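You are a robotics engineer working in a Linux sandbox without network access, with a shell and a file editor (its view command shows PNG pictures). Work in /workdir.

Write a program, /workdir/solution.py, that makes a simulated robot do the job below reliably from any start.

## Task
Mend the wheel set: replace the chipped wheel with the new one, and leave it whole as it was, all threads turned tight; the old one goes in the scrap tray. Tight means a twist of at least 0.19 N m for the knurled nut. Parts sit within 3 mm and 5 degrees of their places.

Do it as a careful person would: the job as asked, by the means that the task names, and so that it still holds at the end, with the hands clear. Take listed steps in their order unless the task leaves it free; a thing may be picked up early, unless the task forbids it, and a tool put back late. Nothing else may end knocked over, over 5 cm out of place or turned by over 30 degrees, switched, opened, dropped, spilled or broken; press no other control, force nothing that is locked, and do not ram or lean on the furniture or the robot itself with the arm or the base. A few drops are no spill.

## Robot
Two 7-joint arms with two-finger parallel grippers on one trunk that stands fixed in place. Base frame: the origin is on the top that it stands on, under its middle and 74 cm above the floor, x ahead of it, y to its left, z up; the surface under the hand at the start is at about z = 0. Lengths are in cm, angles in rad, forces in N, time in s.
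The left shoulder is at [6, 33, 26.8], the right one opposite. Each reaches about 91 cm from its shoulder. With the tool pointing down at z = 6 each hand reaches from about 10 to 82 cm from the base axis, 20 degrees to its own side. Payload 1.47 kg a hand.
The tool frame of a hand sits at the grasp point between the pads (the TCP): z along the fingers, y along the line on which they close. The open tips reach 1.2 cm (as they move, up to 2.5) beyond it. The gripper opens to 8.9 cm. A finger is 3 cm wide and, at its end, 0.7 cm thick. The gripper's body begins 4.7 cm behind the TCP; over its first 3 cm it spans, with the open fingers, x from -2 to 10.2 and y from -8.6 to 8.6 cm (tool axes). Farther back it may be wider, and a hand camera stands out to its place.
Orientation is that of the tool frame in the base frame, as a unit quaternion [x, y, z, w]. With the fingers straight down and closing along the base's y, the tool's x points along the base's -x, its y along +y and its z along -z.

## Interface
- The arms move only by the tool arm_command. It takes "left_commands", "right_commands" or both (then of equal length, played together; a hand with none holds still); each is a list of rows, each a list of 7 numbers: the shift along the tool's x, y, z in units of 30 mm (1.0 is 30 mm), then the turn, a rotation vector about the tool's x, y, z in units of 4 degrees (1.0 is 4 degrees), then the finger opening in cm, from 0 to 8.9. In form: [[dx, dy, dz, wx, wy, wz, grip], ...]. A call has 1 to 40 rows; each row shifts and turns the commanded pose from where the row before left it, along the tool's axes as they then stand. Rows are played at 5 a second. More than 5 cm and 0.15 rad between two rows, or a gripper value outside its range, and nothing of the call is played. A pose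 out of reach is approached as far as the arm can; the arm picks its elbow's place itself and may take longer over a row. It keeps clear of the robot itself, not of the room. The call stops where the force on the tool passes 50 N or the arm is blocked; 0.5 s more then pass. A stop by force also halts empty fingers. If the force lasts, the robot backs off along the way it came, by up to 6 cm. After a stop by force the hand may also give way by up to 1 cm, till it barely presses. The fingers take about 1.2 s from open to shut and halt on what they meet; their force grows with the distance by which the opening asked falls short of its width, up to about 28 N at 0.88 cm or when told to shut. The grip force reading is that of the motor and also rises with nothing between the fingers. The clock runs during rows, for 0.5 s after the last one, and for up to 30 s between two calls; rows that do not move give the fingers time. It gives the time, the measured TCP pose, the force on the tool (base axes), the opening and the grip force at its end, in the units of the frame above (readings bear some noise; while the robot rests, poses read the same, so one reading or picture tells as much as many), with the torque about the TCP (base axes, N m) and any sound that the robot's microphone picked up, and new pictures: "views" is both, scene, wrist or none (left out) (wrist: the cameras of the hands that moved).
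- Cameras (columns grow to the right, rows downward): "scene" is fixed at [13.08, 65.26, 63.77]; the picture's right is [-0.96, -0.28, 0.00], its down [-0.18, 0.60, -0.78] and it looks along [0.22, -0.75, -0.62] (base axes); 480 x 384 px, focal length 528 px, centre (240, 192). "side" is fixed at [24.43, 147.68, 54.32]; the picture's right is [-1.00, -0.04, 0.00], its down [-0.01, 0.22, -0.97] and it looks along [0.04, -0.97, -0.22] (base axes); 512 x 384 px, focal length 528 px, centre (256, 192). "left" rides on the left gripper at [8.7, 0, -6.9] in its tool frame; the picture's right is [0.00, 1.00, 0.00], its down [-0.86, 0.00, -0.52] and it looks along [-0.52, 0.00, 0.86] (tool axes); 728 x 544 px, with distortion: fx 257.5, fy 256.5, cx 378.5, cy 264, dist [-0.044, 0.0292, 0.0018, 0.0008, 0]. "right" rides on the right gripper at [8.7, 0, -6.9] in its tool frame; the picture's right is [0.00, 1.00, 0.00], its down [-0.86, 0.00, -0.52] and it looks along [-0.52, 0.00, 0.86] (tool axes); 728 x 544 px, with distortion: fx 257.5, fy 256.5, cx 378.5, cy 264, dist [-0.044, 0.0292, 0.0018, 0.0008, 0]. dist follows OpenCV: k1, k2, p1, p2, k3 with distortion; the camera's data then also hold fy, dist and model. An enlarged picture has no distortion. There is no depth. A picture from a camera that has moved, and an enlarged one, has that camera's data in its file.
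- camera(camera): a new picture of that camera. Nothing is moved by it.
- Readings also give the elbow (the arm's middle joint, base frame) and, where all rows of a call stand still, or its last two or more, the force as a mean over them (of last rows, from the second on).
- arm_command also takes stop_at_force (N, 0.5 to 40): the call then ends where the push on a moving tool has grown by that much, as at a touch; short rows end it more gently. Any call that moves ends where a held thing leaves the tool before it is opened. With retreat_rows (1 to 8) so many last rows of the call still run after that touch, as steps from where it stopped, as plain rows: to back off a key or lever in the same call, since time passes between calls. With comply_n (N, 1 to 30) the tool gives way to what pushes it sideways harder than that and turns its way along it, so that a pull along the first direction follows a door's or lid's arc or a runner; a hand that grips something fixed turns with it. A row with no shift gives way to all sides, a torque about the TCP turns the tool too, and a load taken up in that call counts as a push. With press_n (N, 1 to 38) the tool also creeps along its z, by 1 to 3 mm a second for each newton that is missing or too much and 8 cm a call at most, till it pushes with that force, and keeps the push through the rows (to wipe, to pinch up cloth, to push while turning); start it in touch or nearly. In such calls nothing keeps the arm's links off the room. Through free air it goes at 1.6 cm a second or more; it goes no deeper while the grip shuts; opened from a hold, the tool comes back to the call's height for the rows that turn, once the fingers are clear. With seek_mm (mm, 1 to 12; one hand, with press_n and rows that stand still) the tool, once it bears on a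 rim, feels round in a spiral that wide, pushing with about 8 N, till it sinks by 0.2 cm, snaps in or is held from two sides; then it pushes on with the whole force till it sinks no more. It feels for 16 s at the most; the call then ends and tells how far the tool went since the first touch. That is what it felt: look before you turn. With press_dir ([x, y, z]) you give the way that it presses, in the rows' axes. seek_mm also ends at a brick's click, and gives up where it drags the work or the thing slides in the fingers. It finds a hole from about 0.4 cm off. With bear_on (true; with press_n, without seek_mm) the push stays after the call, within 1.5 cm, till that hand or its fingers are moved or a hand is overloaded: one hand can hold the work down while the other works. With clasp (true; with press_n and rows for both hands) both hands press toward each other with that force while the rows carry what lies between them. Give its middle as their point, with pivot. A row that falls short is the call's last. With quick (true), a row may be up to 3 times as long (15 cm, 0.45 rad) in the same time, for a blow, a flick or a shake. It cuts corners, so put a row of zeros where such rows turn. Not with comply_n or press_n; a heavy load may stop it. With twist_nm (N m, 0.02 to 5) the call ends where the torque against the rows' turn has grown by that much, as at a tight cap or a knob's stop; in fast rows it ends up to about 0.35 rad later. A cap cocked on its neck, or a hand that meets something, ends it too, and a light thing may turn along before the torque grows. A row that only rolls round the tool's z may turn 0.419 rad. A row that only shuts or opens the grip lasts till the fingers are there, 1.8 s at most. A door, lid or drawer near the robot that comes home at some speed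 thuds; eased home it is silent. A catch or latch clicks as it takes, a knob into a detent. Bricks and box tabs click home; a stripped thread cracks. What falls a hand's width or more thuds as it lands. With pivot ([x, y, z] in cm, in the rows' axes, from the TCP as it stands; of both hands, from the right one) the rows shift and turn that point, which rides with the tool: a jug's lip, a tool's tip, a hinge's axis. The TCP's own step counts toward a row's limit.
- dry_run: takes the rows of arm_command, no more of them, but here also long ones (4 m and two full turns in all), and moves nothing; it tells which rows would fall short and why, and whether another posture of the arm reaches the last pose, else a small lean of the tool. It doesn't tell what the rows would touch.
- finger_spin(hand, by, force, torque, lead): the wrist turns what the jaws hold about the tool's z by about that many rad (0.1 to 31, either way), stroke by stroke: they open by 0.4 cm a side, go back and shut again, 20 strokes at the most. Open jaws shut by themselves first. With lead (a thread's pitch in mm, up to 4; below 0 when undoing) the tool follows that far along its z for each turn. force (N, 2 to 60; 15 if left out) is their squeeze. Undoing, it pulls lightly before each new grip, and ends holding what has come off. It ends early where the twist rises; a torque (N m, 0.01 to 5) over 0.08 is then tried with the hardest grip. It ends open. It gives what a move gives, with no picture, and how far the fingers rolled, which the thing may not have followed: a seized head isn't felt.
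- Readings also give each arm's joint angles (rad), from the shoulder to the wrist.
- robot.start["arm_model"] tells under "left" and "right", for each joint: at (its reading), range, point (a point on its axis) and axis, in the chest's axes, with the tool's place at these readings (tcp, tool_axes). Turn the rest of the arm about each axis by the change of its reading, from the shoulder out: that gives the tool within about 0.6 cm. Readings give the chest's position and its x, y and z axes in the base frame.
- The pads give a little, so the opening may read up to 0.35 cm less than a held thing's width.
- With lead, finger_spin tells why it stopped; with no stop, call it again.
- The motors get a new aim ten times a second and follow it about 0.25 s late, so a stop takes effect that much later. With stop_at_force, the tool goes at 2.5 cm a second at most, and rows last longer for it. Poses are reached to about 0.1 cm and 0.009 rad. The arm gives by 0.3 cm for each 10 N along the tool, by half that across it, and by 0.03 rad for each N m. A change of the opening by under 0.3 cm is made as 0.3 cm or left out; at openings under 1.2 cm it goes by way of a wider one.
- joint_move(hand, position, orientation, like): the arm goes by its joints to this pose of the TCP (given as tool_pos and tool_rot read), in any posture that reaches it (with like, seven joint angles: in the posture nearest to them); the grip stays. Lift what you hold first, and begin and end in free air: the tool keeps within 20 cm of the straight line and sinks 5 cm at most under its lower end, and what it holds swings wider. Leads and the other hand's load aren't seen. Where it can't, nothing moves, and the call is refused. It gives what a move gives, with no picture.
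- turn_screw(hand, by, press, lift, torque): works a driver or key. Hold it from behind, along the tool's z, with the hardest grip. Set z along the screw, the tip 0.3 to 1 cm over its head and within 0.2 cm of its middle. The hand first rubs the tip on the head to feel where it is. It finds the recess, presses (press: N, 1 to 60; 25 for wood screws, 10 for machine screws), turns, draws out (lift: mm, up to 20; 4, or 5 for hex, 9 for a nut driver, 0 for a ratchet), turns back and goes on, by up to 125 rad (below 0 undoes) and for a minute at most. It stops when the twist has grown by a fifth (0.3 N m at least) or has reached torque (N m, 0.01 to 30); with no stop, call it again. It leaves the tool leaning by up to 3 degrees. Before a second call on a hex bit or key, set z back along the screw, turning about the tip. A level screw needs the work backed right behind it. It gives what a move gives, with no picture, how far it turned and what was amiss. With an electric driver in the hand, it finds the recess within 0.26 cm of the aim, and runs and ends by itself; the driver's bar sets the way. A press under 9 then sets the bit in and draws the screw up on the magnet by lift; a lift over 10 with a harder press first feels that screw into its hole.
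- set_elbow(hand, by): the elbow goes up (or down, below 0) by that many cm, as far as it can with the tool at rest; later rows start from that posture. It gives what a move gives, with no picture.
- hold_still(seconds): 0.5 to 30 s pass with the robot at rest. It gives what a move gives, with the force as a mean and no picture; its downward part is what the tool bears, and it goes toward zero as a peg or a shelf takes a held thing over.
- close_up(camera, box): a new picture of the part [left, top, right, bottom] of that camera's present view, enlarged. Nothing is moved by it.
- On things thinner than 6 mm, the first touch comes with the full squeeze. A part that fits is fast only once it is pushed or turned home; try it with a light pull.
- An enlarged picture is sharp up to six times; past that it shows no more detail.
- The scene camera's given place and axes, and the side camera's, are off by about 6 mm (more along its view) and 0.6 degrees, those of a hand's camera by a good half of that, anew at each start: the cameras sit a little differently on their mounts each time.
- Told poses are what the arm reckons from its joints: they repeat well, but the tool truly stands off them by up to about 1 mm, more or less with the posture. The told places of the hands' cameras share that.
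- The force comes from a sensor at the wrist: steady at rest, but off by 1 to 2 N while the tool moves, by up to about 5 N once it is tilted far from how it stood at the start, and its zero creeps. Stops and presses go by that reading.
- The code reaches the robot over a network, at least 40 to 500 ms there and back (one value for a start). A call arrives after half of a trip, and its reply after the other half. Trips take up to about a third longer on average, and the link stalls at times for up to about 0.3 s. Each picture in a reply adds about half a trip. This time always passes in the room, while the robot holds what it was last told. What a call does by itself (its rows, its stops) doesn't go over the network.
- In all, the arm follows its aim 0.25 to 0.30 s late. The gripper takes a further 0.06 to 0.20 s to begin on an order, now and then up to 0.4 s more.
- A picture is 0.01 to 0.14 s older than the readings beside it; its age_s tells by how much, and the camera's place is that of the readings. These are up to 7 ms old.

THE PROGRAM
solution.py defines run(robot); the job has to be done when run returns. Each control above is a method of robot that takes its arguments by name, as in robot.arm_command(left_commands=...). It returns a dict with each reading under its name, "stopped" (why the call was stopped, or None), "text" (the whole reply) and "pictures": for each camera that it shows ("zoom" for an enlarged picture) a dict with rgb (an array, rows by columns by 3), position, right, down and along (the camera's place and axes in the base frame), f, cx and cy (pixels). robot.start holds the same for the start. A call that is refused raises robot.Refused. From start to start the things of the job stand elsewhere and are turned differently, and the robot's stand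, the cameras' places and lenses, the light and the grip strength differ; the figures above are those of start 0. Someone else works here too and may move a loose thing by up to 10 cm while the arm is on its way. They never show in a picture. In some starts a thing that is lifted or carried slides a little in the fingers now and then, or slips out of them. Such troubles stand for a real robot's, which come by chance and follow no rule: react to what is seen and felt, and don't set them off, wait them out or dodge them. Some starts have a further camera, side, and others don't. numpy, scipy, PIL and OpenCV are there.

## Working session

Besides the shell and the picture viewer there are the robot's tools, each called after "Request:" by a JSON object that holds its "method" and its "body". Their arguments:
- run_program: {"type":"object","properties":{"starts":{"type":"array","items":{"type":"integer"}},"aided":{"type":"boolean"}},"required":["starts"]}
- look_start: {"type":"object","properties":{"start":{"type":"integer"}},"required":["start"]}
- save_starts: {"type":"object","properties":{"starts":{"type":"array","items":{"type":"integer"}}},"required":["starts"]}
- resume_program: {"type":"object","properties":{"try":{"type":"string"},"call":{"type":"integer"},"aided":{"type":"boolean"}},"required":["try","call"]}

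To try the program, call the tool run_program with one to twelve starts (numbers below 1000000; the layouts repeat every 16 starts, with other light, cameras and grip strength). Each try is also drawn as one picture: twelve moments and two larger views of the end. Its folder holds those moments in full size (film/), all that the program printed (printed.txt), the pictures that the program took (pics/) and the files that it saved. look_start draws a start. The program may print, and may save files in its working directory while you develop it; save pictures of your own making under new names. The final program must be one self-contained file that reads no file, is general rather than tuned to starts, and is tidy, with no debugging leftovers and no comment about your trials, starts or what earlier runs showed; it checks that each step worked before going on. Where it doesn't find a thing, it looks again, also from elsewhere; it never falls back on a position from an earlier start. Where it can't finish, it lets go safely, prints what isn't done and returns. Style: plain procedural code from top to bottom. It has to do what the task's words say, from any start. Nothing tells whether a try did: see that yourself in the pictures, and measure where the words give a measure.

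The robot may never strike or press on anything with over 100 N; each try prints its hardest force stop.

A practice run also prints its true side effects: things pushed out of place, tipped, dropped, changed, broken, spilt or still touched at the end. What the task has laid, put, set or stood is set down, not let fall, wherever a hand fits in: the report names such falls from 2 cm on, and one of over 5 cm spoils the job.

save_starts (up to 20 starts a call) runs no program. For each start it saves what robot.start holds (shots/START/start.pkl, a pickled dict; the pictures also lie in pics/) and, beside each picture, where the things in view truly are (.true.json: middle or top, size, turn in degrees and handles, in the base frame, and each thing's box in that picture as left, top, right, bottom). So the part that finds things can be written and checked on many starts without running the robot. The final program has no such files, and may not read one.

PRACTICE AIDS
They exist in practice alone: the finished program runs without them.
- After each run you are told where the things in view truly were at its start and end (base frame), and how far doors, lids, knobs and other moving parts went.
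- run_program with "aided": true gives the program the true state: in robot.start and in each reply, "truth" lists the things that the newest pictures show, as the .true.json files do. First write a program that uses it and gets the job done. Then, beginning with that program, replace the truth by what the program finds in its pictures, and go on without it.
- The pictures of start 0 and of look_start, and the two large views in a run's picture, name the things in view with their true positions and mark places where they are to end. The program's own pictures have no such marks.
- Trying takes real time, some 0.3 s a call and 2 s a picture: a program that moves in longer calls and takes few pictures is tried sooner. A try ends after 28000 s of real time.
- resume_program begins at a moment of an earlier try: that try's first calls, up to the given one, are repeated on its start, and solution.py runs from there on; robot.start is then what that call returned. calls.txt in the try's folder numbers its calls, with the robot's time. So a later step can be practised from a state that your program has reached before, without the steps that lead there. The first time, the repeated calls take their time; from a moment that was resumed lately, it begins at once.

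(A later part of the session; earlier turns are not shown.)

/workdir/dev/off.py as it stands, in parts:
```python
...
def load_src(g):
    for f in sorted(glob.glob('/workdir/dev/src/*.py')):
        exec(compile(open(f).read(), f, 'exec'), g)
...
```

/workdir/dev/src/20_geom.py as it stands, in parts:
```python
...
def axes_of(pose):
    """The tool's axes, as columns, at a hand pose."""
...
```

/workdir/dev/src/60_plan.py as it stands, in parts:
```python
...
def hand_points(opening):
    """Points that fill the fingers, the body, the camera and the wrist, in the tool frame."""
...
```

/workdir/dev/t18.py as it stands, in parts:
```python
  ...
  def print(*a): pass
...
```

View /workdir/m.png

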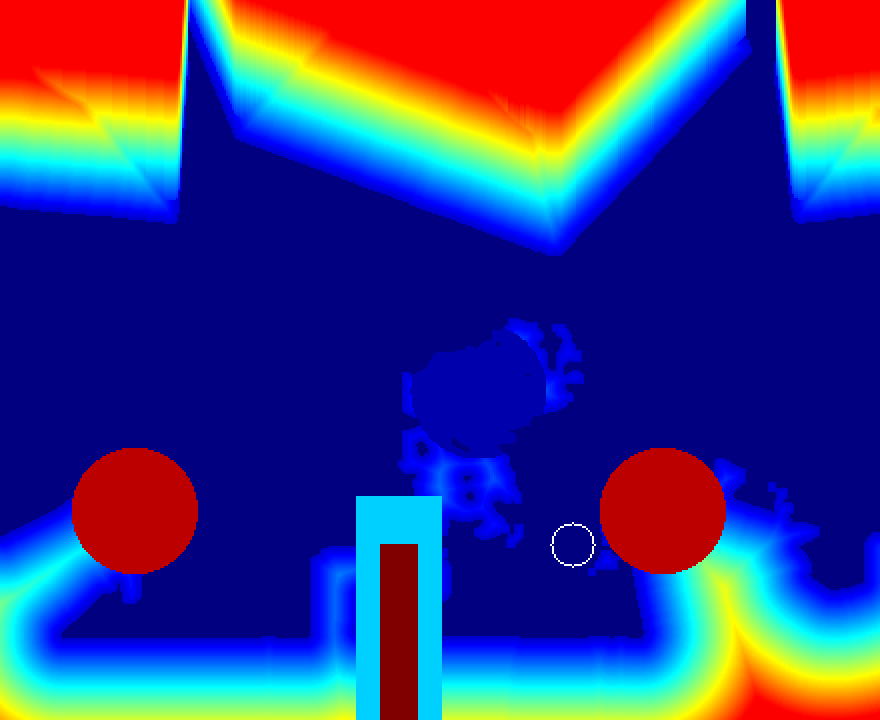

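```bash
cd /workdir; grep -n 'TOUCH\|^!!' runs/021_start7/log.txt | grep -v 'set_down\|work_down' | head -5 | cut -c1-260; cat > dev/t26.py <<'E'
import sys, time, re; sys.path.insert(0,'/workdir/dev')
from off import *
load_src(globals())
import glob
col=np.array([6,-33])
for f in sorted(glob.glob('/workdir/runs/0[12]*/log.txt')):
    best={}
    for l in open(f):
        m=re.match(r'# (\d+) (\S+) t\d+ \[(.*?)\] az(\S+)/(\d+) F \[(.*?)\] Tz \S+ o (\S+)',l)
        if not m: continue
        p=np.array(m.group(3).split(','),float)
        if np.linalg.norm(p[:2]-col)>20: continue
        pose=np.array([*p,float(m.group(4)),float(m.group(5))])
        W=p+hand_points(float(m.group(7)))@axes_of(pose).T
        d=np.linalg.norm(W[:,:2]-col,axis=1); k=d.argmin()
        F=np.linalg.norm(np.array(m.group(6).split(','),float))
        if d[k]<8.6: best[(round(d[k],1),round(W[k,2]))]=(m.group(1),m.group(2)[:14],pose.round().tolist(),'F%.0f'%F,'dir %.0f'%np.degrees(np.arctan2(*(W[k,:2]-col)[::-1])))
    for k in sorted(best)[:4]: print(f[14:-8],k,best[k])
E
python3 dev/t26.py | sed 's/np.float64//'
```

```text
115:!! DROP flange [  31.11  -29.24    6.7  -103.4    45.  ]
229:!! DROP chipped wheel [ 20.91  10.38  21.33 -10.73  27.5 ]
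369:# 278 pick_up<fetch<put_on t587 [16.66, -31.15, 5.66] az-156/45 F [1.6, 0.9, -1.2] Tz -0.06 o 4.88 0.1 q [ 1.2  0.9 -0.1  1.4  1.   1.1 -2.1] e [15  9 42] TOUCH 3 : 
387:!! 294 follow<travel<pick_up None stopped in row 4 : the arm was blocked (arm near the robot's body); the commanded pose is now the me
410:!! 312 pick_up<fetch<put_on None stopped in row 1 : the arm was blocked (hand on the robot's body); the commanded pose is now the mea
016_start42 ((7.5), 7) ('190', 'follow<travel<', [2.0, -21.0, 7.0, -129.0, 45.0], 'F0', 'dir 103')
016_start42 ((7.8), 3) ('193', 'pick_up<fetch<', [2.0, -21.0, 3.0, -129.0, 45.0], 'F0', 'dir 101')
016_start42 ((7.9), 5) ('192', 'pick_up<fetch<', [2.0, -21.0, 5.0, -129.0, 45.0], 'F0', 'dir 101')
016_start42 ((8.3), 3) ('194', 'set_fingers<ta', [2.0, -21.0, 3.0, -129.0, 45.0], 'F0', 'dir 99')
018_start55 ((8.0), 14) ('293', 'follow<travel<', [19.0, -25.0, 7.0, -77.0, 0.0], 'F0', 'dir 45')
018_start55 ((8.1), 10) ('296', 'pick_up<fetch<', [19.0, -25.0, 2.0, -78.0, 0.0], 'F1', 'dir 47')
018_start55 ((8.1), 12) ('295', 'pick_up<fetch<', [19.0, -25.0, 5.0, -78.0, 0.0], 'F1', 'dir 47')
018_start59 ((5.6), 31) ('302', 'pick_up<fetch<', [8.0, -20.0, 2.0, -148.0, 0.0], 'F1', 'dir 92')
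018_start59 ((5.6), 32) ('303', 'set_fingers<ta', [8.0, -20.0, 3.0, -148.0, 0.0], 'F1', 'dir 92')
018_start59 ((5.6), 34) ('301', 'pick_up<fetch<', [8.0, -20.0, 5.0, -148.0, 0.0], 'F1', 'dir 92')
018_start59 ((5.7), 34) ('304', 'rise<pick_up<f', [8.0, -20.0, 5.0, -148.0, 0.0], 'F1', 'dir 92')
018_start60 ((8.4), 10) ('176', 'follow<travel<', [9.0, -17.0, 7.0, 177.0, 45.0], 'F1', 'dir 59')
018_start60 ((8.5), 6) ('179', 'pick_up<fetch<', [9.0, -17.0, 3.0, 177.0, 45.0], 'F1', 'dir 59')
018_start60 ((8.5), 9) ('178', 'pick_up<fetch<', [9.0, -17.0, 5.0, 177.0, 45.0], 'F1', 'dir 59')
019_start1 ((5.1), 48) ('135', 'set_elbow', [18.0, -31.0, 19.0, 41.0, 0.0], 'F0', 'dir 30')
019_start1 ((6.4), 41) ('295', 'follow<travel<', [16.0, -24.0, 12.0, 10.0, 0.0], 'F1', 'dir 22')
019_start1 ((6.5), 41) ('296', 'set_elbow', [16.0, -24.0, 12.0, 10.0, 0.0], 'F1', 'dir 22')
019_start1 ((6.7), 56) ('133', 'follow<travel<', [19.0, -31.0, 27.0, 15.0, 1.0], 'F1', 'dir 17')
020_start67 ((8.6), 7) ('181', 'follow<travel<', [13.0, -23.0, 7.0, -158.0, 45.0], 'F4', 'dir 35')
020_start83 ((8.6), 7) ('186', 'follow<travel<', [14.0, -23.0, 7.0, -158.0, 45.0], 'F0', 'dir 34')
021_start0 ((7.7), 13) ('251', 'follow<travel<', [15.0, -18.0, 7.0, 5.0, 25.0], 'F0', 'dir 47')
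021_start0 ((7.8), 8) ('626', 'follow<travel<', [12.0, -22.0, 7.0, -159.0, 45.0], 'F1', 'dir 42')
021_start0 ((7.8), 9) ('254', 'pick_up<fetch<', [15.0, -18.0, 3.0, 5.0, 25.0], 'F0', 'dir 47')
021_start0 ((7.8), 12) ('253', 'pick_up<fetch<', [15.0, -18.0, 5.0, 5.0, 25.0], 'F0', 'dir 47')
021_start11 ((7.3), 8) ('195', 'pick_up<fetch<', [22.0, -24.0, 3.0, -29.0, 45.0], 'F1', 'dir 35')
021_start11 ((7.3), 10) ('194', 'pick_up<fetch<', [22.0, -24.0, 5.0, -29.0, 45.0], 'F0', 'dir 35')
021_start11 ((7.3), 11) ('192', 'follow<travel<', [22.0, -24.0, 7.0, -29.0, 45.0], 'F1', 'dir 34')
021_start11 ((8.2), 7) ('196', 'set_fingers<ta', [22.0, -24.0, 3.0, -29.0, 45.0], 'F0', 'dir 36')
021_start7 ((6.5), 24) ('307', 'follow<travel<', [16.0, -32.0, 12.0, -177.0, 45.0], 'F1', 'dir 6')
021_start7 ((6.6), 24) ('341', 'follow<travel<', [16.0, -32.0, 12.0, -174.0, 45.0], 'F1', 'dir 4')
021_start7 ((6.8), 22) ('294', 'follow<travel<', [16.0, -32.0, 10.0, -167.0, 45.0], 'F1', 'dir 11')
021_start7 ((6.8), 25) ('303', 'recover', [16.0, -32.0, 13.0, -167.0, 45.0], 'F1', 'dir 11')
022_start0 ((8.1), 3) ('211', 'pick_up<fetch<', [12.0, -22.0, 3.0, -159.0, 45.0], 'F1', 'dir 45')
022_start0 ((8.2), 5) ('210', 'pick_up<fetch<', [12.0, -22.0, 5.0, -159.0, 45.0], 'F1', 'dir 45')
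022_start0 ((8.2), 7) ('208', 'follow<travel<', [12.0, -22.0, 7.0, -159.0, 45.0], 'F1', 'dir 46')
022_start0 ((8.3), 2) ('212', 'set_fingers<ta', [12.0, -22.0, 3.0, -159.0, 45.0], 'F1', 'dir 51')
026_start115 ((8.5), 2) ('187', 'set_fingers<ta', [13.0, -23.0, 3.0, -158.0, 45.0], 'F0', 'dir 42')
026_start115 ((8.5), 3) ('186', 'pick_up<fetch<', [13.0, -23.0, 3.0, -158.0, 45.0], 'F0', 'dir 36')
026_start115 ((8.5), 5) ('188', 'rise<pick_up<f', [13.0, -23.0, 5.0, -158.0, 45.0], 'F1', 'dir 42')
```

```bash
cd /workdir; wc -l dev/src/*.py; cat dev/src/10_head.py dev/src/20_geom.py dev/src/30_move.py
```

```text
   58 dev/src/10_head.py
  101 dev/src/20_geom.py
  146 dev/src/30_move.py
  192 dev/src/40_see.py
  225 dev/src/50_survey.py
  205 dev/src/55_find.py
  176 dev/src/60_plan.py
  165 dev/src/70_hands.py
  177 dev/src/75_spindle.py
   17 dev/src/80_begin.py
  123 dev/src/90_run.py
 1585 total
"""Mend the wheel set: strip the spindle, scrap the chipped wheel, and rebuild with the new one.

The left arm does the work and sees through its own hand camera; the right arm waits aside.
Lengths are in cm.  A hand pose is [x, y, z, heading, lean]: the TCP, the compass direction in
degrees in which the fingers point, and their lean from straight down.  The place of a part is
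the point half its height below its middle, which is the middle of its underside when it is upright.
"""
from collections import namedtuple
from itertools import product
from types import SimpleNamespace

import cv2
import numpy as np
from scipy import ndimage, optimize
from scipy.spatial.transform import Rotation

# body: stacked cylinders (radius, from, to); rings: edges that show as circles (radius, height);
# colours: (radius, RGB) on a face, to tell parts of one size apart;
# seat: height of the underside on the spindle; lean: how the hand takes it there.
Part = namedtuple("Part", "body rings colours seat lean")
CAP = [(0.95, 0.0, 1.48)], [(0.95, 1.48), (0.95, 0.0), (0.6, 0.0)]
NUT = [(1.1, 0.0, 0.48), (1.8, 0.48, 1.6)], [(1.75, 1.6), (0.74, 1.6), (1.78, 0.48), (1.05, 0.0), (0.74, 0.0)]
FLANGE = [(2.0, 0.0, 0.6), (1.4, 0.6, 1.6)], [(1.36, 1.6), (0.9, 1.6), (1.4, 0.6), (1.96, 0.6), (1.96, 0.0), (0.9, 0.0)]
WHEEL = [(2.8, 0.0, 1.6)], list(product((2.77, 1.81, 0.94), (0.0, 1.6)))
LONG, SHORT = [([(1.6, 0.0, height)], list(product((1.56, 0.9), (0.0, height)))) for height in (2.0, 1.2)]
PARTS = {
    "cap": Part(*CAP, [], 14.3, 0),
    "nut": Part(*NUT, [], 12.5, 0),
    "flange": Part(*FLANGE, [], 10.8, 45),
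    "green wheel": Part(*WHEEL, [(2.3, (80, 130, 105)), (1.4, (180, 145, 40))], 9.2, 45),
    "long spacer": Part(*LONG, [(1.3, (170, 170, 175))], 7.2, 45),
    "white wheel": Part(*WHEEL, [(2.3, (175, 170, 160)), (1.4, (50, 75, 135))], 5.6, 45),
    "short spacer": Part(*SHORT, [(1.3, (190, 145, 50))], 4.4, 45),
    "chipped wheel": Part(*WHEEL, [(2.3, (135, 80, 90)), (1.4, (90, 82, 70))], 2.8, 45),
    "new wheel": Part(*WHEEL, [(2.3, (190, 100, 125)), (1.4, (190, 175, 160))], 2.8, 45),
}
ONE_WAY_UP = ("cap", "nut", "flange")
STANDS_PROUD = {"nut": 1.05, "cap": 0.15}    # over its seat, until it is turned or pressed home
SPINDLE_TOP, SPINDLE_RADIUS, PLATE_TOP = 15.4, 0.8, 1.2
THREAD_START, THREAD_RADIUS, THREAD_PITCH = 12.4, 0.6, 0.175
TIGHT, WELL_TIGHT = 0.19, 0.32    # N m
TRAY_HALF, TRAY_RIM, TRAY_FLOOR = (6.5, 7.5), 2.8, 0.4
WIDE_OPEN, WRIST_LENGTH = 8.9, 24.7
LEAST_LEAN, MOST_LEAN = -20, 65    # with which the hand keeps off the bench
FLIP_LEANS = -35, 72    # for the flange, which will not stand on its rim and so is turned over in one go
OVERVIEWS = np.array([(28, 8, 33, -160, 30), (26, -4, 33, -20, 15), (21, -12, 33, -90, 30), (30, -22, 33, -130, 30)], float)

UP = np.array([0.0, 0.0, 1.0])
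CELL = 0.25
MAP_X, MAP_Y = np.meshgrid(np.arange(-20, 70, CELL), np.arange(-60, 50, CELL), indexing="ij")

job = SimpleNamespace()


class Trouble(Exception):
    """A step did not work out."""


# ---------------------------------------------------------------- geometry

def axes_of(pose):
    """The tool's axes, as columns, at a hand pose."""
    heading, lean = np.radians(pose[3:5])
    level = np.array([np.cos(heading), np.sin(heading), 0.0])
    z = np.sin(lean) * level - np.cos(lean) * UP
    x = np.cos(lean) * level + np.sin(lean) * UP
    return np.column_stack([x, np.cross(z, x), z])


def at_height(pose, z):
    return np.array([pose[0], pose[1], z, pose[3], pose[4]])


def bearing(hand, point):
    """Compass direction from an arm's shoulder to a point."""
    shoulder = job.shoulder[hand]
    return np.degrees(np.arctan2(point[1] - shoulder[1], point[0] - shoulder[0]))


def tip_reach(opening):
    """How far the finger tips stand beyond the TCP."""
    return np.interp(opening, [0, 2, 3.2, 4, 5.6, 7, 8.9], [2.5, 2.47, 2.38, 2.3, 2.05, 1.75, 1.2])


def radius_of(name):
    return max(PARTS[name].body)[0]


def height_of(name):
    return PARTS[name].body[-1][2]


def grip_width(name):
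    return 2 * PARTS[name].body[-1][0]


def open_width(name):
    return 2 * radius_of(name) + 1.7


def to_middle(name):
    return height_of(name) / 2 * UP


def tilt_of(axis):
    return np.degrees(np.arccos(np.clip(axis[2], -1, 1)))


def upright_lean(axis):
    """The lean that stands up an axis given in the tool frame."""
    return float((np.degrees(np.arctan2(axis[0], -axis[2])) + 150) % 360 - 150)


def rest_height(name, axis):
    """The height of a part's place when it lies on the bench with its axis in this direction."""
    half = height_of(name) / 2
    return max(radius * np.hypot(*axis[:2]) - (z - half) * axis[2]
               for radius, *ends in PARTS[name].body for z in ends) - half


def ring(place, radii, count=24):
    angles = np.linspace(0, 2 * np.pi, count, endpoint=False)
    out = np.column_stack([np.cos(angles), np.sin(angles), 0 * angles])
    return np.vstack([place + radius * out for radius in radii])


def grip_pose(name, place, heading, lean):
    """The pose that takes an upright part by its uppermost cylinder, as deep as its support allows."""
    pose = np.array([*place, heading, lean], float)
    ahead = np.array([np.cos(np.radians(heading)), np.sin(np.radians(heading)), 0.0])
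    shoulder = max([high for radius, _, high in PARTS[name].body if 2 * radius > grip_width(name)], default=0)
    rise = shoulder + 0.15 + 1.5 * abs(np.sin(np.radians(lean)))
    pose[:3] += rise * UP + 0.9 * lean / 45 * ahead - tip_reach(grip_width(name)) * axes_of(pose)[:, 2]
    return pose


def askew_pose(name, place, axis, heading, lean):
    """The pose that takes a part that is not upright across its widest cylinder."""
    radius, low, high = max(PARTS[name].body)
    middle = place + to_middle(name) + (low + high - height_of(name)) / 2 * axis
    room = middle[2] - (place[2] - rest_height(name, axis)) - 0.12
    aside, sine = lean / 50 if lean >= LEAST_LEAN else 0.5, np.sin(np.radians(lean))
    depth = (room - 1.5 * abs(sine) + aside * sine) / np.cos(np.radians(lean))
    pose = np.array([*middle, heading, lean], float)
    pose[:3] += axes_of(pose) @ [aside, 0, min(depth, 0.8) - tip_reach(2 * radius)]
    return pose


def hand_boxes(opening):
    """Boxes (low corner, high corner) in the tool frame that enclose fingers and body."""
    pad, tip = opening / 2, tip_reach(opening)
    finger = [((-1.5, pad, tip - 1.5), (1.5, pad + 0.8, tip)),
              ((-1.5, pad, tip - 4.2), (1.5, pad + 1.5, tip - 1.2)),
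              ((-1.3, pad - 0.3, tip - 5.8), (1.3, pad + 2.8, tip - 4.2)),
              ((-0.9, max(pad - 2, 0), tip - 9.5), (0.9, min(pad + 4.9, 8.8), tip - 5.8))]
    mirrored = [((a[0], -b[1], a[2]), (b[0], -a[1], b[2])) for a, b in finger]
    return np.array(finger + mirrored + [((-2.3, -4.9, -12.0), (3.0, 4.9, -4.7))])


# ---------------------------------------------------------------- moving

def tool_now(hand="left"):
    return (np.array(job.reply[hand + "_tool_pos"], float),
            Rotation.from_quat(job.reply[hand + "_tool_rot"]).as_matrix())


def force():
    return np.array(job.reply["left_force"], float)


def twist():
    return job.reply["left_ft_torque"][2]


def waypoints(start, end, step, turn=6.5):
    count = max(np.linalg.norm(end[:3] - start[:3]) / step, np.linalg.norm(end[3:] - start[3:]) / turn, 1)
    return list(np.linspace(start, end, int(np.ceil(count)) + 1)[1:])


def rows_through(aim, poses, openings):
    """The rows of arm_command that lead from the commanded pose through these poses."""
    rows, (point, axes) = [], aim
    for pose, opening in zip(poses, np.broadcast_to(openings, len(poses))):
        turn = Rotation.from_matrix(axes.T @ axes_of(pose)).as_rotvec(degrees=True)
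        rows.append(np.round([*((pose[:3] - point) @ axes / 3), *(turn / 4), opening], 7).tolist())
        point, axes = pose[:3], axes_of(pose)
    return rows


def play(poses, openings=None, **options):
    """Run the left hand through poses and keep track of its aim.  False if it was stopped."""
    rows = rows_through(job.aim, poses, job.opening if openings is None else openings)
    job.opening = rows[-1][-1]
    for first in range(0, len(rows), 40):
        batch = poses[first:first + 40]
        job.reply = job.robot.arm_command(left_commands=rows[first:first + 40], **options)
        job.clicked |= "snap" in job.reply["text"] or "click" in job.reply["text"]
        finished = not job.reply["stopped"] and "out of reach" not in job.reply["text"]
        if finished:
            job.pose, job.aim = batch[-1], (batch[-1][:3], axes_of(batch[-1]))
        else:
            follow_stop([job.pose] + batch)
        if job.held and not grips(job.held):
            raise Trouble(f"the {job.held} slipped out of the hand")
        if not finished:
            return False
    return True


def grips(name):
    """Whether the fingers are shut on a part.  One that lies askew may be held across any width."""
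    opening = job.reply["left_opening"]
    if job.askew:
        return 0.6 < opening < 2 * radius_of(name) + 0.6 and job.reply["left_gripper_force"] > 8
    return abs(opening - grip_width(name) + 0.05) < 0.35


def follow_stop(route):
    """Find how far along its route the hand got."""
    point, axes = tool_now()
    fine = np.vstack([np.linspace(a, b, 40) for a, b in zip(route, route[1:])])
    job.pose = min(fine, key=lambda pose: np.linalg.norm(pose[:3] - point)
                   + 5 * np.linalg.norm(axes_of(pose) - axes))
    if "on the row's line" in job.reply["text"]:
        job.aim = job.pose[:3], axes_of(job.pose)
    else:
        job.aim = point, axes
        job.pose = np.array([*point, *job.pose[3:]])


def move(*targets, step=3.5, **options):
    """Go straight from target to target.  False if the hand was stopped."""
    poses = [job.pose]
    for target in targets:
        poses += waypoints(poses[-1], np.array(target, float), step)
    return play(poses[1:], **options)


def trim_aim():
    """In free air the readings show how far the record of the aim has drifted."""
    (point, axes), (aim_point, aim_axes) = tool_now(), job.aim
    turn = Rotation.from_matrix(aim_axes.T @ axes).as_rotvec()
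    job.aim = (aim_point + 0.4 * (point - aim_point),
               aim_axes @ Rotation.from_rotvec(0.4 * turn).as_matrix())


def follow(route):
    """Move through free air, then bring the elbow back up if it has swung out sideways.

    False, with the hand raised a little, if the arm was stopped on its way.
    """
    route = [pose for pose, before in zip(route, [job.pose] + route) if np.abs(pose - before).max() > 1e-6]
    if route and not move(*route):
        move(at_height(job.pose, job.pose[2] + 3))
        return False
    point, axes = tool_now()
    wrist = point - WRIST_LENGTH * axes[:, 2] - job.shoulder["left"]
    elbow = job.reply["left_elbow"] - job.shoulder["left"]
    if abs(np.cross(wrist, elbow)[2]) > 6 * np.linalg.norm(wrist[:2]):
        job.reply = job.robot.set_elbow(hand="left", by=20)
    trim_aim()
    return True


def set_fingers(opening):
    job.opening = opening
    job.reply = job.robot.arm_command(left_commands=[[0, 0, 0, 0, 0, 0, float(opening)]])


def in_reach(*targets):
    """Whether the arm can go straight from target to target, tried in as fine steps as a call allows."""
    for stretch in np.arange(1, 8, 0.5):
        poses = [pose for start, end in zip((job.pose,) + targets, targets)
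                 for pose in waypoints(start, end, 3.5 * stretch, 6.5 * stretch)]
        if len(poses) <= 40:
            break
    rows = rows_through(job.aim, poses, job.opening)
    return "every row is in reach" in job.robot.dry_run(left_commands=rows)["text"]


def unfold_wrist():
    """If the wrist has folded over, in which way it cannot point down, turn it back high over the bench."""
    joints = np.array(job.reply["left_joint angles"])
    high = at_height(job.pose, 38)
    if joints[5] > -0.1 or abs(joints[4]) < 1.2 or not (in_reach(high) and move(high)):
        return
    joints = np.array(job.reply["left_joint angles"])
    if joints[5] < 0:
        like = joints * [1, 1, 1, 1, 1, -1, 1] - np.pi * np.sign(joints) * [0, 0, 0, 0, 1, 0, 1]
        job.reply = job.robot.joint_move(hand="left", position=high[:3].tolist(), like=like.tolist(),
                                         orientation=Rotation.from_matrix(axes_of(high)).as_quat().tolist())


def park_right_arm():
    """Take the right arm up and out to its own side, with its upper arm turned away from the work."""
    point, axes = tool_now("right")
    aside = np.array([*(job.shoulder["right"][:2] + [-18, -47]), 45, -90, 0])
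    lift = (aside[2] - point[2]) / 6 * UP @ axes / 3
    job.robot.arm_command(right_commands=[[*lift, 0, 0, 0, WIDE_OPEN]] * 6)
    job.reply = job.robot.joint_move(hand="right", position=aside[:3].tolist(),
                                     orientation=Rotation.from_matrix(axes_of(aside)).as_quat().tolist(),
                                     like=[-2.85, 0.57, 1.54, 1.1, -0.62, 1.94, 0.0])
    print("   parked", job.reply["right_joint angles"], job.reply["right_tool_pos"])  # DEV
```

```bash
cd /workdir; cat dev/src/40_see.py dev/src/50_survey.py
```

```text
# ---------------------------------------------------------------- pictures

def make_view(picture, opening):
    """A hand camera picture, free of distortion, with the camera's corrected place."""
    matrix = np.array([[picture["f"], 0, picture["cx"]],
                       [0, picture.get("fy", picture["f"]), picture["cy"]], [0, 0, 1]])
    rgb = np.ascontiguousarray(picture["rgb"], np.float32)
    filled = np.ones(rgb.shape[:2], np.float32)
    if "dist" in picture:
        rgb, filled = [cv2.undistort(image, matrix, np.array(picture["dist"], float)) for image in (rgb, filled)]
    matrix[:2, :2] *= job.focal_scale
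    told = np.column_stack([picture["right"], picture["down"], picture["along"]])
    tool_axes = told @ job.mount_axes.T
    return SimpleNamespace(
        rgb=rgb, filled=ndimage.minimum_filter(filled, 9, mode="constant"), matrix=matrix,
        position=picture["position"] + told @ job.camera_shift, axes=told @ job.camera_turn,
        tool=picture["position"] - tool_axes @ job.mount_place, tool_axes=tool_axes,
        opening=opening, slopes={})


def project(view, points):
    local = (points - view.position) @ view.axes
    flat = local[..., :2] / np.maximum(local[..., 2:], 0.1)
    return flat * np.diag(view.matrix)[:2] + view.matrix[:2, 2]


def on_plane(view, pixel, z):
    """The point at height z that shows at this pixel."""
    ray = view.axes @ np.linalg.solve(view.matrix, [pixel[0], pixel[1], 1.0])
    return view.position + ray * (z - view.position[2]) / min(ray[2], -1e-3)


def sample(image, pixels):
    """The image's values at any array of pixel positions."""
    flat = pixels.reshape(-1, 2).astype(np.float32)
    padded = np.resize(flat, (len(flat) // 1000 + 1, 1000, 2))
    values = cv2.remap(image, padded, None, cv2.INTER_LINEAR, borderMode=cv2.BORDER_REPLICATE)
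    return values.reshape(-1, *image.shape[2:])[:len(flat)].reshape(pixels.shape[:-1] + image.shape[2:])


def in_sight(view, points, margin=0.0):
    """Which points lie in the picture and are not hidden by the hand."""
    seen = sample(view.filled, project(view, points)) > 0.99
    eye = (view.position - view.tool) @ view.tool_axes
    rays = (points - view.position) @ view.tool_axes + 1e-9
    for low, high in hand_boxes(view.opening):
        a, b = (low - margin - eye) / rays, (high + margin - eye) / rays
        enter, leave = np.minimum(a, b).max(axis=-1), np.maximum(a, b).min(axis=-1)
        seen &= (enter > leave) | (enter > 1) | (leave < 0)
    return seen


def behind_cylinder(eye, points, radius, low, high):
    """Which points a cylinder round the z axis hides from an eye."""
    rays = points - eye + 1e-9
    enter, leave = np.sort([np.clip((z - eye[2]) / rays[..., 2], 0, 1) for z in (high, low)], axis=0)
    nearest = -(rays[..., :2] @ eye[:2]) / (rays[..., :2] ** 2).sum(-1)
    passing = eye[:2] + np.clip(nearest, enter, leave)[..., None] * rays[..., :2]
    return (leave - enter > 0.001) & (np.linalg.norm(passing, axis=-1) < radius)


def edges_in_sight(view, points):
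    """Which points are hidden neither by the hand nor by the spindle and, if beside it, the parts on it."""
    eye, around = view.position - job.spindle, points - job.spindle
    cylinders = [(SPINDLE_RADIUS, 0, THREAD_START), (THREAD_RADIUS, THREAD_START, SPINDLE_TOP)]
    if np.linalg.norm(around.mean(axis=0)[:2]) > 3:
        cylinders += [(radius_of(name), PARTS[name].seat, PARTS[name].seat + height_of(name)) for name in job.mounted]
    hidden = np.any([behind_cylinder(eye, around, *cylinder) for cylinder in cylinders], axis=0)
    return in_sight(view, points, 0.03) & ~hidden


def outline(name, eye, axis, count):
    """Points and tangents of the edges that a part shows to an eye, all taken from the part's middle."""
    part = PARTS[name]
    turn = Rotation.from_euler("yz", [np.radians(tilt_of(axis)), np.arctan2(axis[1], axis[0])]).as_matrix()
    eye = eye @ turn + to_middle(name)
    points = [ring(height * UP, [radius], count) for radius, height in part.rings]
    tangents = [np.cross(UP, ring(0, [1], count))] * len(points)
    for radius, low, high in part.body:
        if np.hypot(*eye[:2]) > 3 * radius:
            spread = np.arccos(radius / np.hypot(*eye[:2]))
            for side in np.arctan2(eye[1], eye[0]) + np.array([-spread, spread]):
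                levels = np.linspace(low, high, int(count * (high - low) / 9) + 3)[1:-1, None]
                points.append(radius * np.array([np.cos(side), np.sin(side), 0]) + levels * UP)
                tangents.append(np.tile(UP, (len(levels), 1)))
    points, tangents = np.vstack(points), np.vstack(tangents)
    shown = ~np.any([behind_cylinder(eye, points, radius - 0.06, *ends) for radius, *ends in part.body], axis=0)
    return (points[shown] - to_middle(name)) @ turn.T, tangents[shown] @ turn.T


def edge_normals(view, points, tangents):
    along = project(view, points + 0.01 * tangents) - project(view, points)
    return along[..., ::-1] * [1, -1] / np.linalg.norm(along, axis=-1, keepdims=True)


def colour_slopes(view, blur):
    """Horizontal and vertical derivative of each colour, with dark tones stretched."""
    if blur not in view.slopes:
        image = cv2.GaussianBlur(np.sqrt(view.rgb + 4), (0, 0), blur)
        view.slopes[blur] = [cv2.Sobel(image, cv2.CV_32F, *order) * blur / 8 for order in ((1, 0), (0, 1))]
    return view.slopes[blur]


def edge_strength(slopes, pixels, normals):
    """How clearly an edge with the given normal runs through each pixel, and how steep it is."""
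    du, dv = sample(slopes[0], pixels), sample(slopes[1], pixels)
    across = np.linalg.norm(du * normals[..., :1] + dv * normals[..., 1:], axis=-1)
    along = np.linalg.norm(du * normals[..., 1:] - dv * normals[..., :1], axis=-1)
    steep = np.maximum(across - 1.5 * along, 0)
    return steep / (across + 0.12), steep


def best_place(view, name, places, blur, axis=UP):
    """Of many places, the one where the picture shows the part's outline best, and that score."""
    middles = places + to_middle(name)
    middle = middles.mean(axis=0)
    points, tangents = outline(name, view.position - middle, axis, 36)
    shown = edges_in_sight(view, middle + points)
    if shown.sum() < 12:
        return places.mean(axis=0), 0.0
    normals = edge_normals(view, middle + points[shown], tangents[shown])
    pixels = project(view, middles[:, None] + points[shown])
    scores = edge_strength(colour_slopes(view, blur), pixels, normals)[0].mean(axis=1)
    return places[scores.argmax()], scores.max()


def fit_outline(view, name, place, slack, axis=UP):
    """Refine a part's place and axis on the edges nearest to its outline.

    slack gives the freedom in x, y, z and in the two tilts (rad), the one about the tool's y first.
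    The support of a fit is the share of its outline that lies on edges; its evidence is the length
    of those edges, less that of the missing ones.
    """
    middle = place + to_middle(name)
    scale = view.matrix[0, 0] / np.linalg.norm(middle - view.position)
    slopes = colour_slopes(view, max(0.8, 0.018 * scale))
    points, tangents = outline(name, view.position - middle, axis, 60)
    shown = edges_in_sight(view, middle + points)
    if shown.sum() < 20:
        return SimpleNamespace(place=place, axis=axis, support=0.0, evidence=0.0)
    points, slack = points[shown], np.maximum(slack, 1e-4)
    normals = edge_normals(view, middle + points, tangents[shown])
    across = np.cross(axis, view.tool_axes[:, 1] + 1e-6 * view.tool_axes[:, 0])
    hinges = np.array([np.cross(across, axis), across]) / np.linalg.norm(across)

    def pixels_at(change):
        return project(view, middle + change[:3] + Rotation.from_rotvec(change[3:] @ hinges).apply(points))

    change = np.zeros(5)
    for window in (0.16, 0.12, 0.08, 0.06, 0.05, 0.05):
        window = max(window * scale, 1.5)
        steps = np.linspace(-window, window, 41)
        pixels = pixels_at(change)
        clear, steep = edge_strength(slopes, pixels[:, None] + steps[:, None] * normals[:, None],
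                                     normals[:, None])
        peaks = steep * (steep == ndimage.maximum_filter1d(steep, 7, axis=1))
        peaks[:, [0, -1]] = 0
        pick = (np.sqrt(peaks) * np.exp(-(steps / window) ** 2)).argmax(axis=1)
        weight = clear[np.arange(len(pick)), pick] * (pick > 0)
        rates = np.column_stack([((pixels_at(change + 0.01 * unit) - pixels) * normals).sum(-1) / 0.01
                                 for unit in np.eye(5)])
        step = np.zeros(5)
        for _ in range(5):
            miss = (steps[pick] - rates @ step) / window
            trust = weight ** 2 / (1 + (3 * miss) ** 2) / window ** 2
            step = np.linalg.solve(rates.T * trust @ rates + np.diag(slack ** -2.0),
                                   rates.T * trust @ steps[pick] - change / slack ** 2)
        change += step
    hit = (weight > 0.3) & (np.abs(miss) < 0.6)
    found, missing = [len(np.unique(np.round(pixels[which] / (0.25 * scale)), axis=0)) / 4 for which in (hit, ~hit)]
    return SimpleNamespace(place=place + change[:3], axis=Rotation.from_rotvec(change[3:] @ hinges).apply(axis),
                           support=hit.mean(), evidence=found - missing)


def full_view():
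    return make_view(job.robot.camera(camera="left")["pictures"]["left"], job.reply["left_opening"])


def close_view(point, half_width):
    """An enlarged picture that reaches half_width above and below a point."""
    tool, axes = tool_now()
    camera = axes @ job.mount_axes
    local = (point - tool - axes @ job.mount_place) @ camera - job.camera_shift
    lens = job.robot.start["pictures"]["left"]
    size = np.array(lens["rgb"].shape[1::-1])
    half = np.clip(lens["f"] * half_width / local[2] * np.linalg.norm(local) / local[2], 45, size[1] / 2 - 2)
    half = np.array([half * size[0] / size[1], half])
    middle = np.clip(lens["f"] * local[:2] / local[2] + [lens["cx"], lens["cy"]], half, size - half)
    box = [int(v) for v in (*(middle - half), *(middle + half))]
    return make_view(job.robot.close_up(camera="left", box=box)["pictures"]["zoom"], job.reply["left_opening"])


# ---------------------------------------------------------------- getting to know the bench

def map_points(z, cells=np.s_[:, :]):
    return np.stack([MAP_X[cells], MAP_Y[cells], np.full(MAP_X[cells].shape, float(z))], axis=-1)


def map_distance(point):
    return np.hypot(MAP_X - point[0], MAP_Y - point[1])


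def tint(rgb):
    """Colour apart from brightness, as the logarithms of red and of blue against green."""
    return np.log((rgb[..., [0, 2]] + 6) / (rgb[..., 1:2] + 6))


def has_hue(rgb, hue, spread, saturation):
    hsv = cv2.cvtColor((rgb / 255).astype(np.float32).reshape(-1, 1, 3), cv2.COLOR_RGB2HSV).reshape(rgb.shape)
    return ((np.abs((hsv[..., 0] - hue + 180) % 360 - 180) < spread)
            & (hsv[..., 1] > saturation) & (hsv[..., 2] > 0.06))


def is_bench(rgb):
    """Lights and shadows weaken or deepen the bench's tint but keep its direction."""
    colour = tint(rgb)
    share = colour @ job.bench_tint / (job.bench_tint @ job.bench_tint)
    stray = np.linalg.norm(colour - share[..., None] * job.bench_tint, axis=-1)
    return (share > 0.33) & (share < 2.2) & (stray < 0.13) & (rgb.max(axis=-1) > 35)


def learn_bench(views):
    """The bench's tint is the prevailing one in front of the robot."""
    points = map_points(0)[map_distance((20, 0)) < 25]
    colours = np.vstack([tint(sample(view.rgb, project(view, points[in_sight(view, points, 0.3)])))
                         for view in views])
    job.bench_tint = np.median(colours, axis=0)
    for _ in range(3):
        near = np.linalg.norm(colours - job.bench_tint, axis=1)
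        job.bench_tint = np.median(colours[near < np.median(near)], axis=0)


def share_of(views, points, test):
    """The share of the visible points whose colour passes a test."""
    hits = [test(sample(view.rgb, project(view, points)))[in_sight(view, points)] for view in views]
    return np.concatenate(hits).sum() / max(sum(map(len, hits)), 1)


def find_spindle(views):
    """An orange cap, high over a green plate that has bare bench around it."""
    def orange(rgb):
        return has_hue(rgb, 20, 14, 0.45)

    def green(rgb):
        return has_hue(rgb, 145, 40, 0.15)

    cap_height = PARTS["cap"].seat + 1.0
    best, best_score = None, 0.08
    for view in views:
        mask = cv2.morphologyEx(orange(view.rgb).astype(np.uint8), cv2.MORPH_OPEN, np.ones((3, 3)))
        _, _, stats, middles = cv2.connectedComponentsWithStats(mask)
        for area, middle in zip(stats[1:, cv2.CC_STAT_AREA], middles[1:]):
            foot = on_plane(view, middle, cap_height) * [1, 1, 0]
            if 40 < area < 2500:
                score = (share_of(views, ring(foot + cap_height * UP, [0.3]), orange) ** 2
                         * share_of(views, ring(foot + 1.2 * UP, [3.6, 4.1]), green)
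                         * share_of(views, ring(foot, [9, 10]), is_bench))
                if score > best_score:
                    best, best_score = foot, score
    return best


def tray_frame(tray, x, y):
    """Coordinates along the tray's sides, for a tray given as (x, y, turn)."""
    cos, sin = np.cos(tray[2]), np.sin(tray[2])
    return cos * (x - tray[0]) + sin * (y - tray[1]), cos * (y - tray[1]) - sin * (x - tray[0])


def tray_distance(tray, x, y):
    """How far outside the tray's rim a point is; below zero inside."""
    a, b = tray_frame(tray, x, y)
    return np.maximum(np.abs(a) - TRAY_HALF[0], np.abs(b) - TRAY_HALF[1])


def find_tray(views):
    """The dark red rectangle of the tray's size with bench around it, as (x, y, turn), or None."""
    points = map_points(TRAY_RIM - 0.8)
    evidence, counts = np.zeros(MAP_X.shape, np.float32), np.zeros(MAP_X.shape, np.float32)
    for view in views:
        seen = in_sight(view, points, 0.3)
        if job.held:
            place = held_place()
            seen &= ~behind_cylinder(view.position - place, points - place, radius_of(job.held) + 0.3, 0, 2)
        red = has_hue(sample(view.rgb, project(view, points)), 355, 20, 0.22)
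        evidence += seen * np.where(red, 1, -1)
        counts += seen
    evidence, seen = evidence / np.maximum(counts, 1), np.minimum(counts, 1)
    x, y = np.meshgrid(*[np.arange(-13, 13.01, CELL)] * 2, indexing="ij")
    best, best_score = None, 0.6
    for turn in np.radians(np.arange(-90, 90, 5)):
        outside = tray_distance((0, 0, turn), x, y)
        inner, border = [cv2.filter2D(evidence, -1, zone / zone.sum())
                         / np.maximum(cv2.filter2D(seen, -1, zone / zone.sum()), 0.4)
                         for zone in (outside < 0, (outside > 0.5) & (outside < 3))]
        scores = (inner - border) / 2
        cell = np.unravel_index(scores.argmax(), scores.shape)
        if scores[cell] > best_score:
            best, best_score = np.array([MAP_X[cell], MAP_Y[cell], turn]), scores[cell]
    print("   tray", best, "score %.2f" % best_score)  # DEV
    return best


def map_clutter(views):
    """Heights to keep over whatever is neither bare bench nor a thing of the job.

    Such things are taken to rise steeply from their edges and on behind them, as the propped leaflet does.
    """
    points = map_points(0)
    bare, covered = np.zeros(MAP_X.shape, bool), np.zeros(MAP_X.shape, bool)
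    for view in views:
        eye, around = view.position - job.spindle, points - job.spindle
        seen = (in_sight(view, points, 0.4) & ~behind_cylinder(eye, around, 3.2, 2, 11)
                & ~behind_cylinder(eye, around, 2.3, 11, 16.3))
        bench = is_bench(sample(cv2.GaussianBlur(view.rgb, (0, 0), 1.2), project(view, points)))
        bare |= seen & bench
        covered |= seen & ~bench
    others = tray_distance(job.tray, MAP_X, MAP_Y) > 2.5
    for name, place in job.lying.items():
        others &= map_distance(place) > radius_of(name) + 1.2
    sure, likely = [ndimage.binary_opening(mask & others, np.ones((4, 4))) for mask in (~bare, ~bare | covered)]
    taken = ndimage.binary_propagation(sure, mask=likely)
    heights = np.minimum(2 + 1.6 * CELL * ndimage.distance_transform_edt(taken), 28) * taken
    ahead = taken & (MAP_X > job.spindle[0] + 8.5)
    behind = CELL * np.cumsum(ahead, axis=0) > 3
    heights = np.maximum(heights, np.minimum(5 + 1.5 * CELL * np.cumsum(behind, axis=0), 28) * behind)
    heights[map_distance(job.spindle) < 8.5] = (PLATE_TOP + 0.2) * taken[map_distance(job.spindle) < 8.5]
    heights[(MAP_X < 8) & (np.abs(MAP_Y) < 5.5)] = 10.5
    heights[(MAP_X < 2) & (np.abs(MAP_Y) < 2.5)] = 45
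    for foot in job.shoulder.values():
        heights[map_distance(foot) < 7.9] = 30
    job.clutter = heights.astype(np.float32)
    job.bare_clutter = np.maximum(job.clutter - 3, np.minimum(job.clutter, PLATE_TOP + 0.2))


def allow_closer(place):
    """Take the allowance for safety off the map round a place that the hand cannot get at otherwise."""
    near = map_distance(place) < 15
    job.clutter[near] = job.bare_clutter[near]


def sight_cap(view, guess, spread):
    """The cap's middle in the camera's own axes, or None."""
    steps = np.arange(-spread, spread, 0.08)
    places = guess + np.stack(np.meshgrid(steps, steps, [0.0]), axis=-1).reshape(-1, 3)
    place, _ = best_place(view, "cap", places, 4)
    fit = fit_outline(view, "cap", place, [1, 1, 1, 0, 0])
    return (fit.place + to_middle("cap") - view.position) @ view.axes if fit.support > 0.6 else None


def solve_camera(sightings):
    """Find the spindle and the errors of the camera's mount and lens from views of the cap."""
    middle = PARTS["cap"].seat + height_of("cap") / 2

    def misses(unknown):
        cap, shift, turn, scale = unknown[:3], unknown[3:6], unknown[6:9], 1 + unknown[9]
        out = [shift / 0.4, turn / 0.006, [unknown[9] / 0.01, (cap[2] - middle) / 0.1]]
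        for view, seen in sightings:
            local = ((cap - view.position) @ view.axes - shift) @ Rotation.from_rotvec(turn).as_matrix()
            out += [(local[:2] / local[2] * scale * seen[2] - seen[:2]) / 0.025,
                    [(local[2] / scale - seen[2]) / (0.005 * seen[2])]]
        return np.concatenate(out)

    fit = optimize.least_squares(misses, [*job.spindle[:2], middle] + [0] * 7, loss="soft_l1")
    if np.median(np.abs(fit.fun)) > 1.5:
        raise Trouble("the views of the cap do not agree")
    job.spindle = fit.x[:3] * [1, 1, 0]
    job.camera_shift, job.focal_scale = fit.x[3:6], 1 + fit.x[9]
    job.camera_turn = Rotation.from_rotvec(fit.x[6:9]).as_matrix()


def calibrate():
    """Look at the cap from all round, since the camera sits a little off its told place."""
    guess = job.spindle + PARTS["cap"].seat * UP
    outward = bearing("left", guess)
    poses = [job.pose] + [np.array([*guess[:2], 21, outward + turn, 0]) for turn in (150, 75, -10)]
    poses += [grip_pose("new wheel", guess + 3 * UP, outward + turn, 45) for turn in (-35, -80)]
    sightings = []
    for pose in poses:
        if pose is poses[0] or travel(pose):
            view = close_view(guess + UP, 2.4)
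            seen = sight_cap(view, guess, 1.3)
            if seen is not None:
                sightings.append((view, seen))
    if len(sightings) < 4:
        raise Trouble("the cap on the spindle could not be made out")
    solve_camera(sightings)


def fly_to(pose):
    """Go to a high pose over the top of everything, for want of a map."""
    route = [at_height(job.pose, max(job.pose[2], pose[2])), pose]
    return in_reach(*route) and follow(route)


def overview(go):
    """Pictures of the bench from high up, each with the opening of the fingers."""
    return [(job.robot.camera(camera="left")["pictures"]["left"], job.reply["left_opening"])
            for pose in OVERVIEWS if go(pose)]


def survey():
    """Find the wheel set, the tray and the new wheel, and map what else stands on the bench."""
    pictures = overview(fly_to)
    views = [make_view(*picture) for picture in pictures]
    learn_bench(views)
    job.spindle, job.tray = find_spindle(views), find_tray(views)
    if job.spindle is None or job.tray is None:
        raise Trouble("the wheel set or the scrap tray was not found")
    job.mounted = [name for name in reversed(PARTS) if name != "new wheel"]
    map_clutter(views)
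    calibrate()
    job.first_views = [make_view(*picture) for picture in pictures]
    for place in spot_part("new wheel", job.first_views, 0.4, 1):
        job.lying["new wheel"], job.axis["new wheel"] = place, UP
    map_clutter(job.first_views)
```

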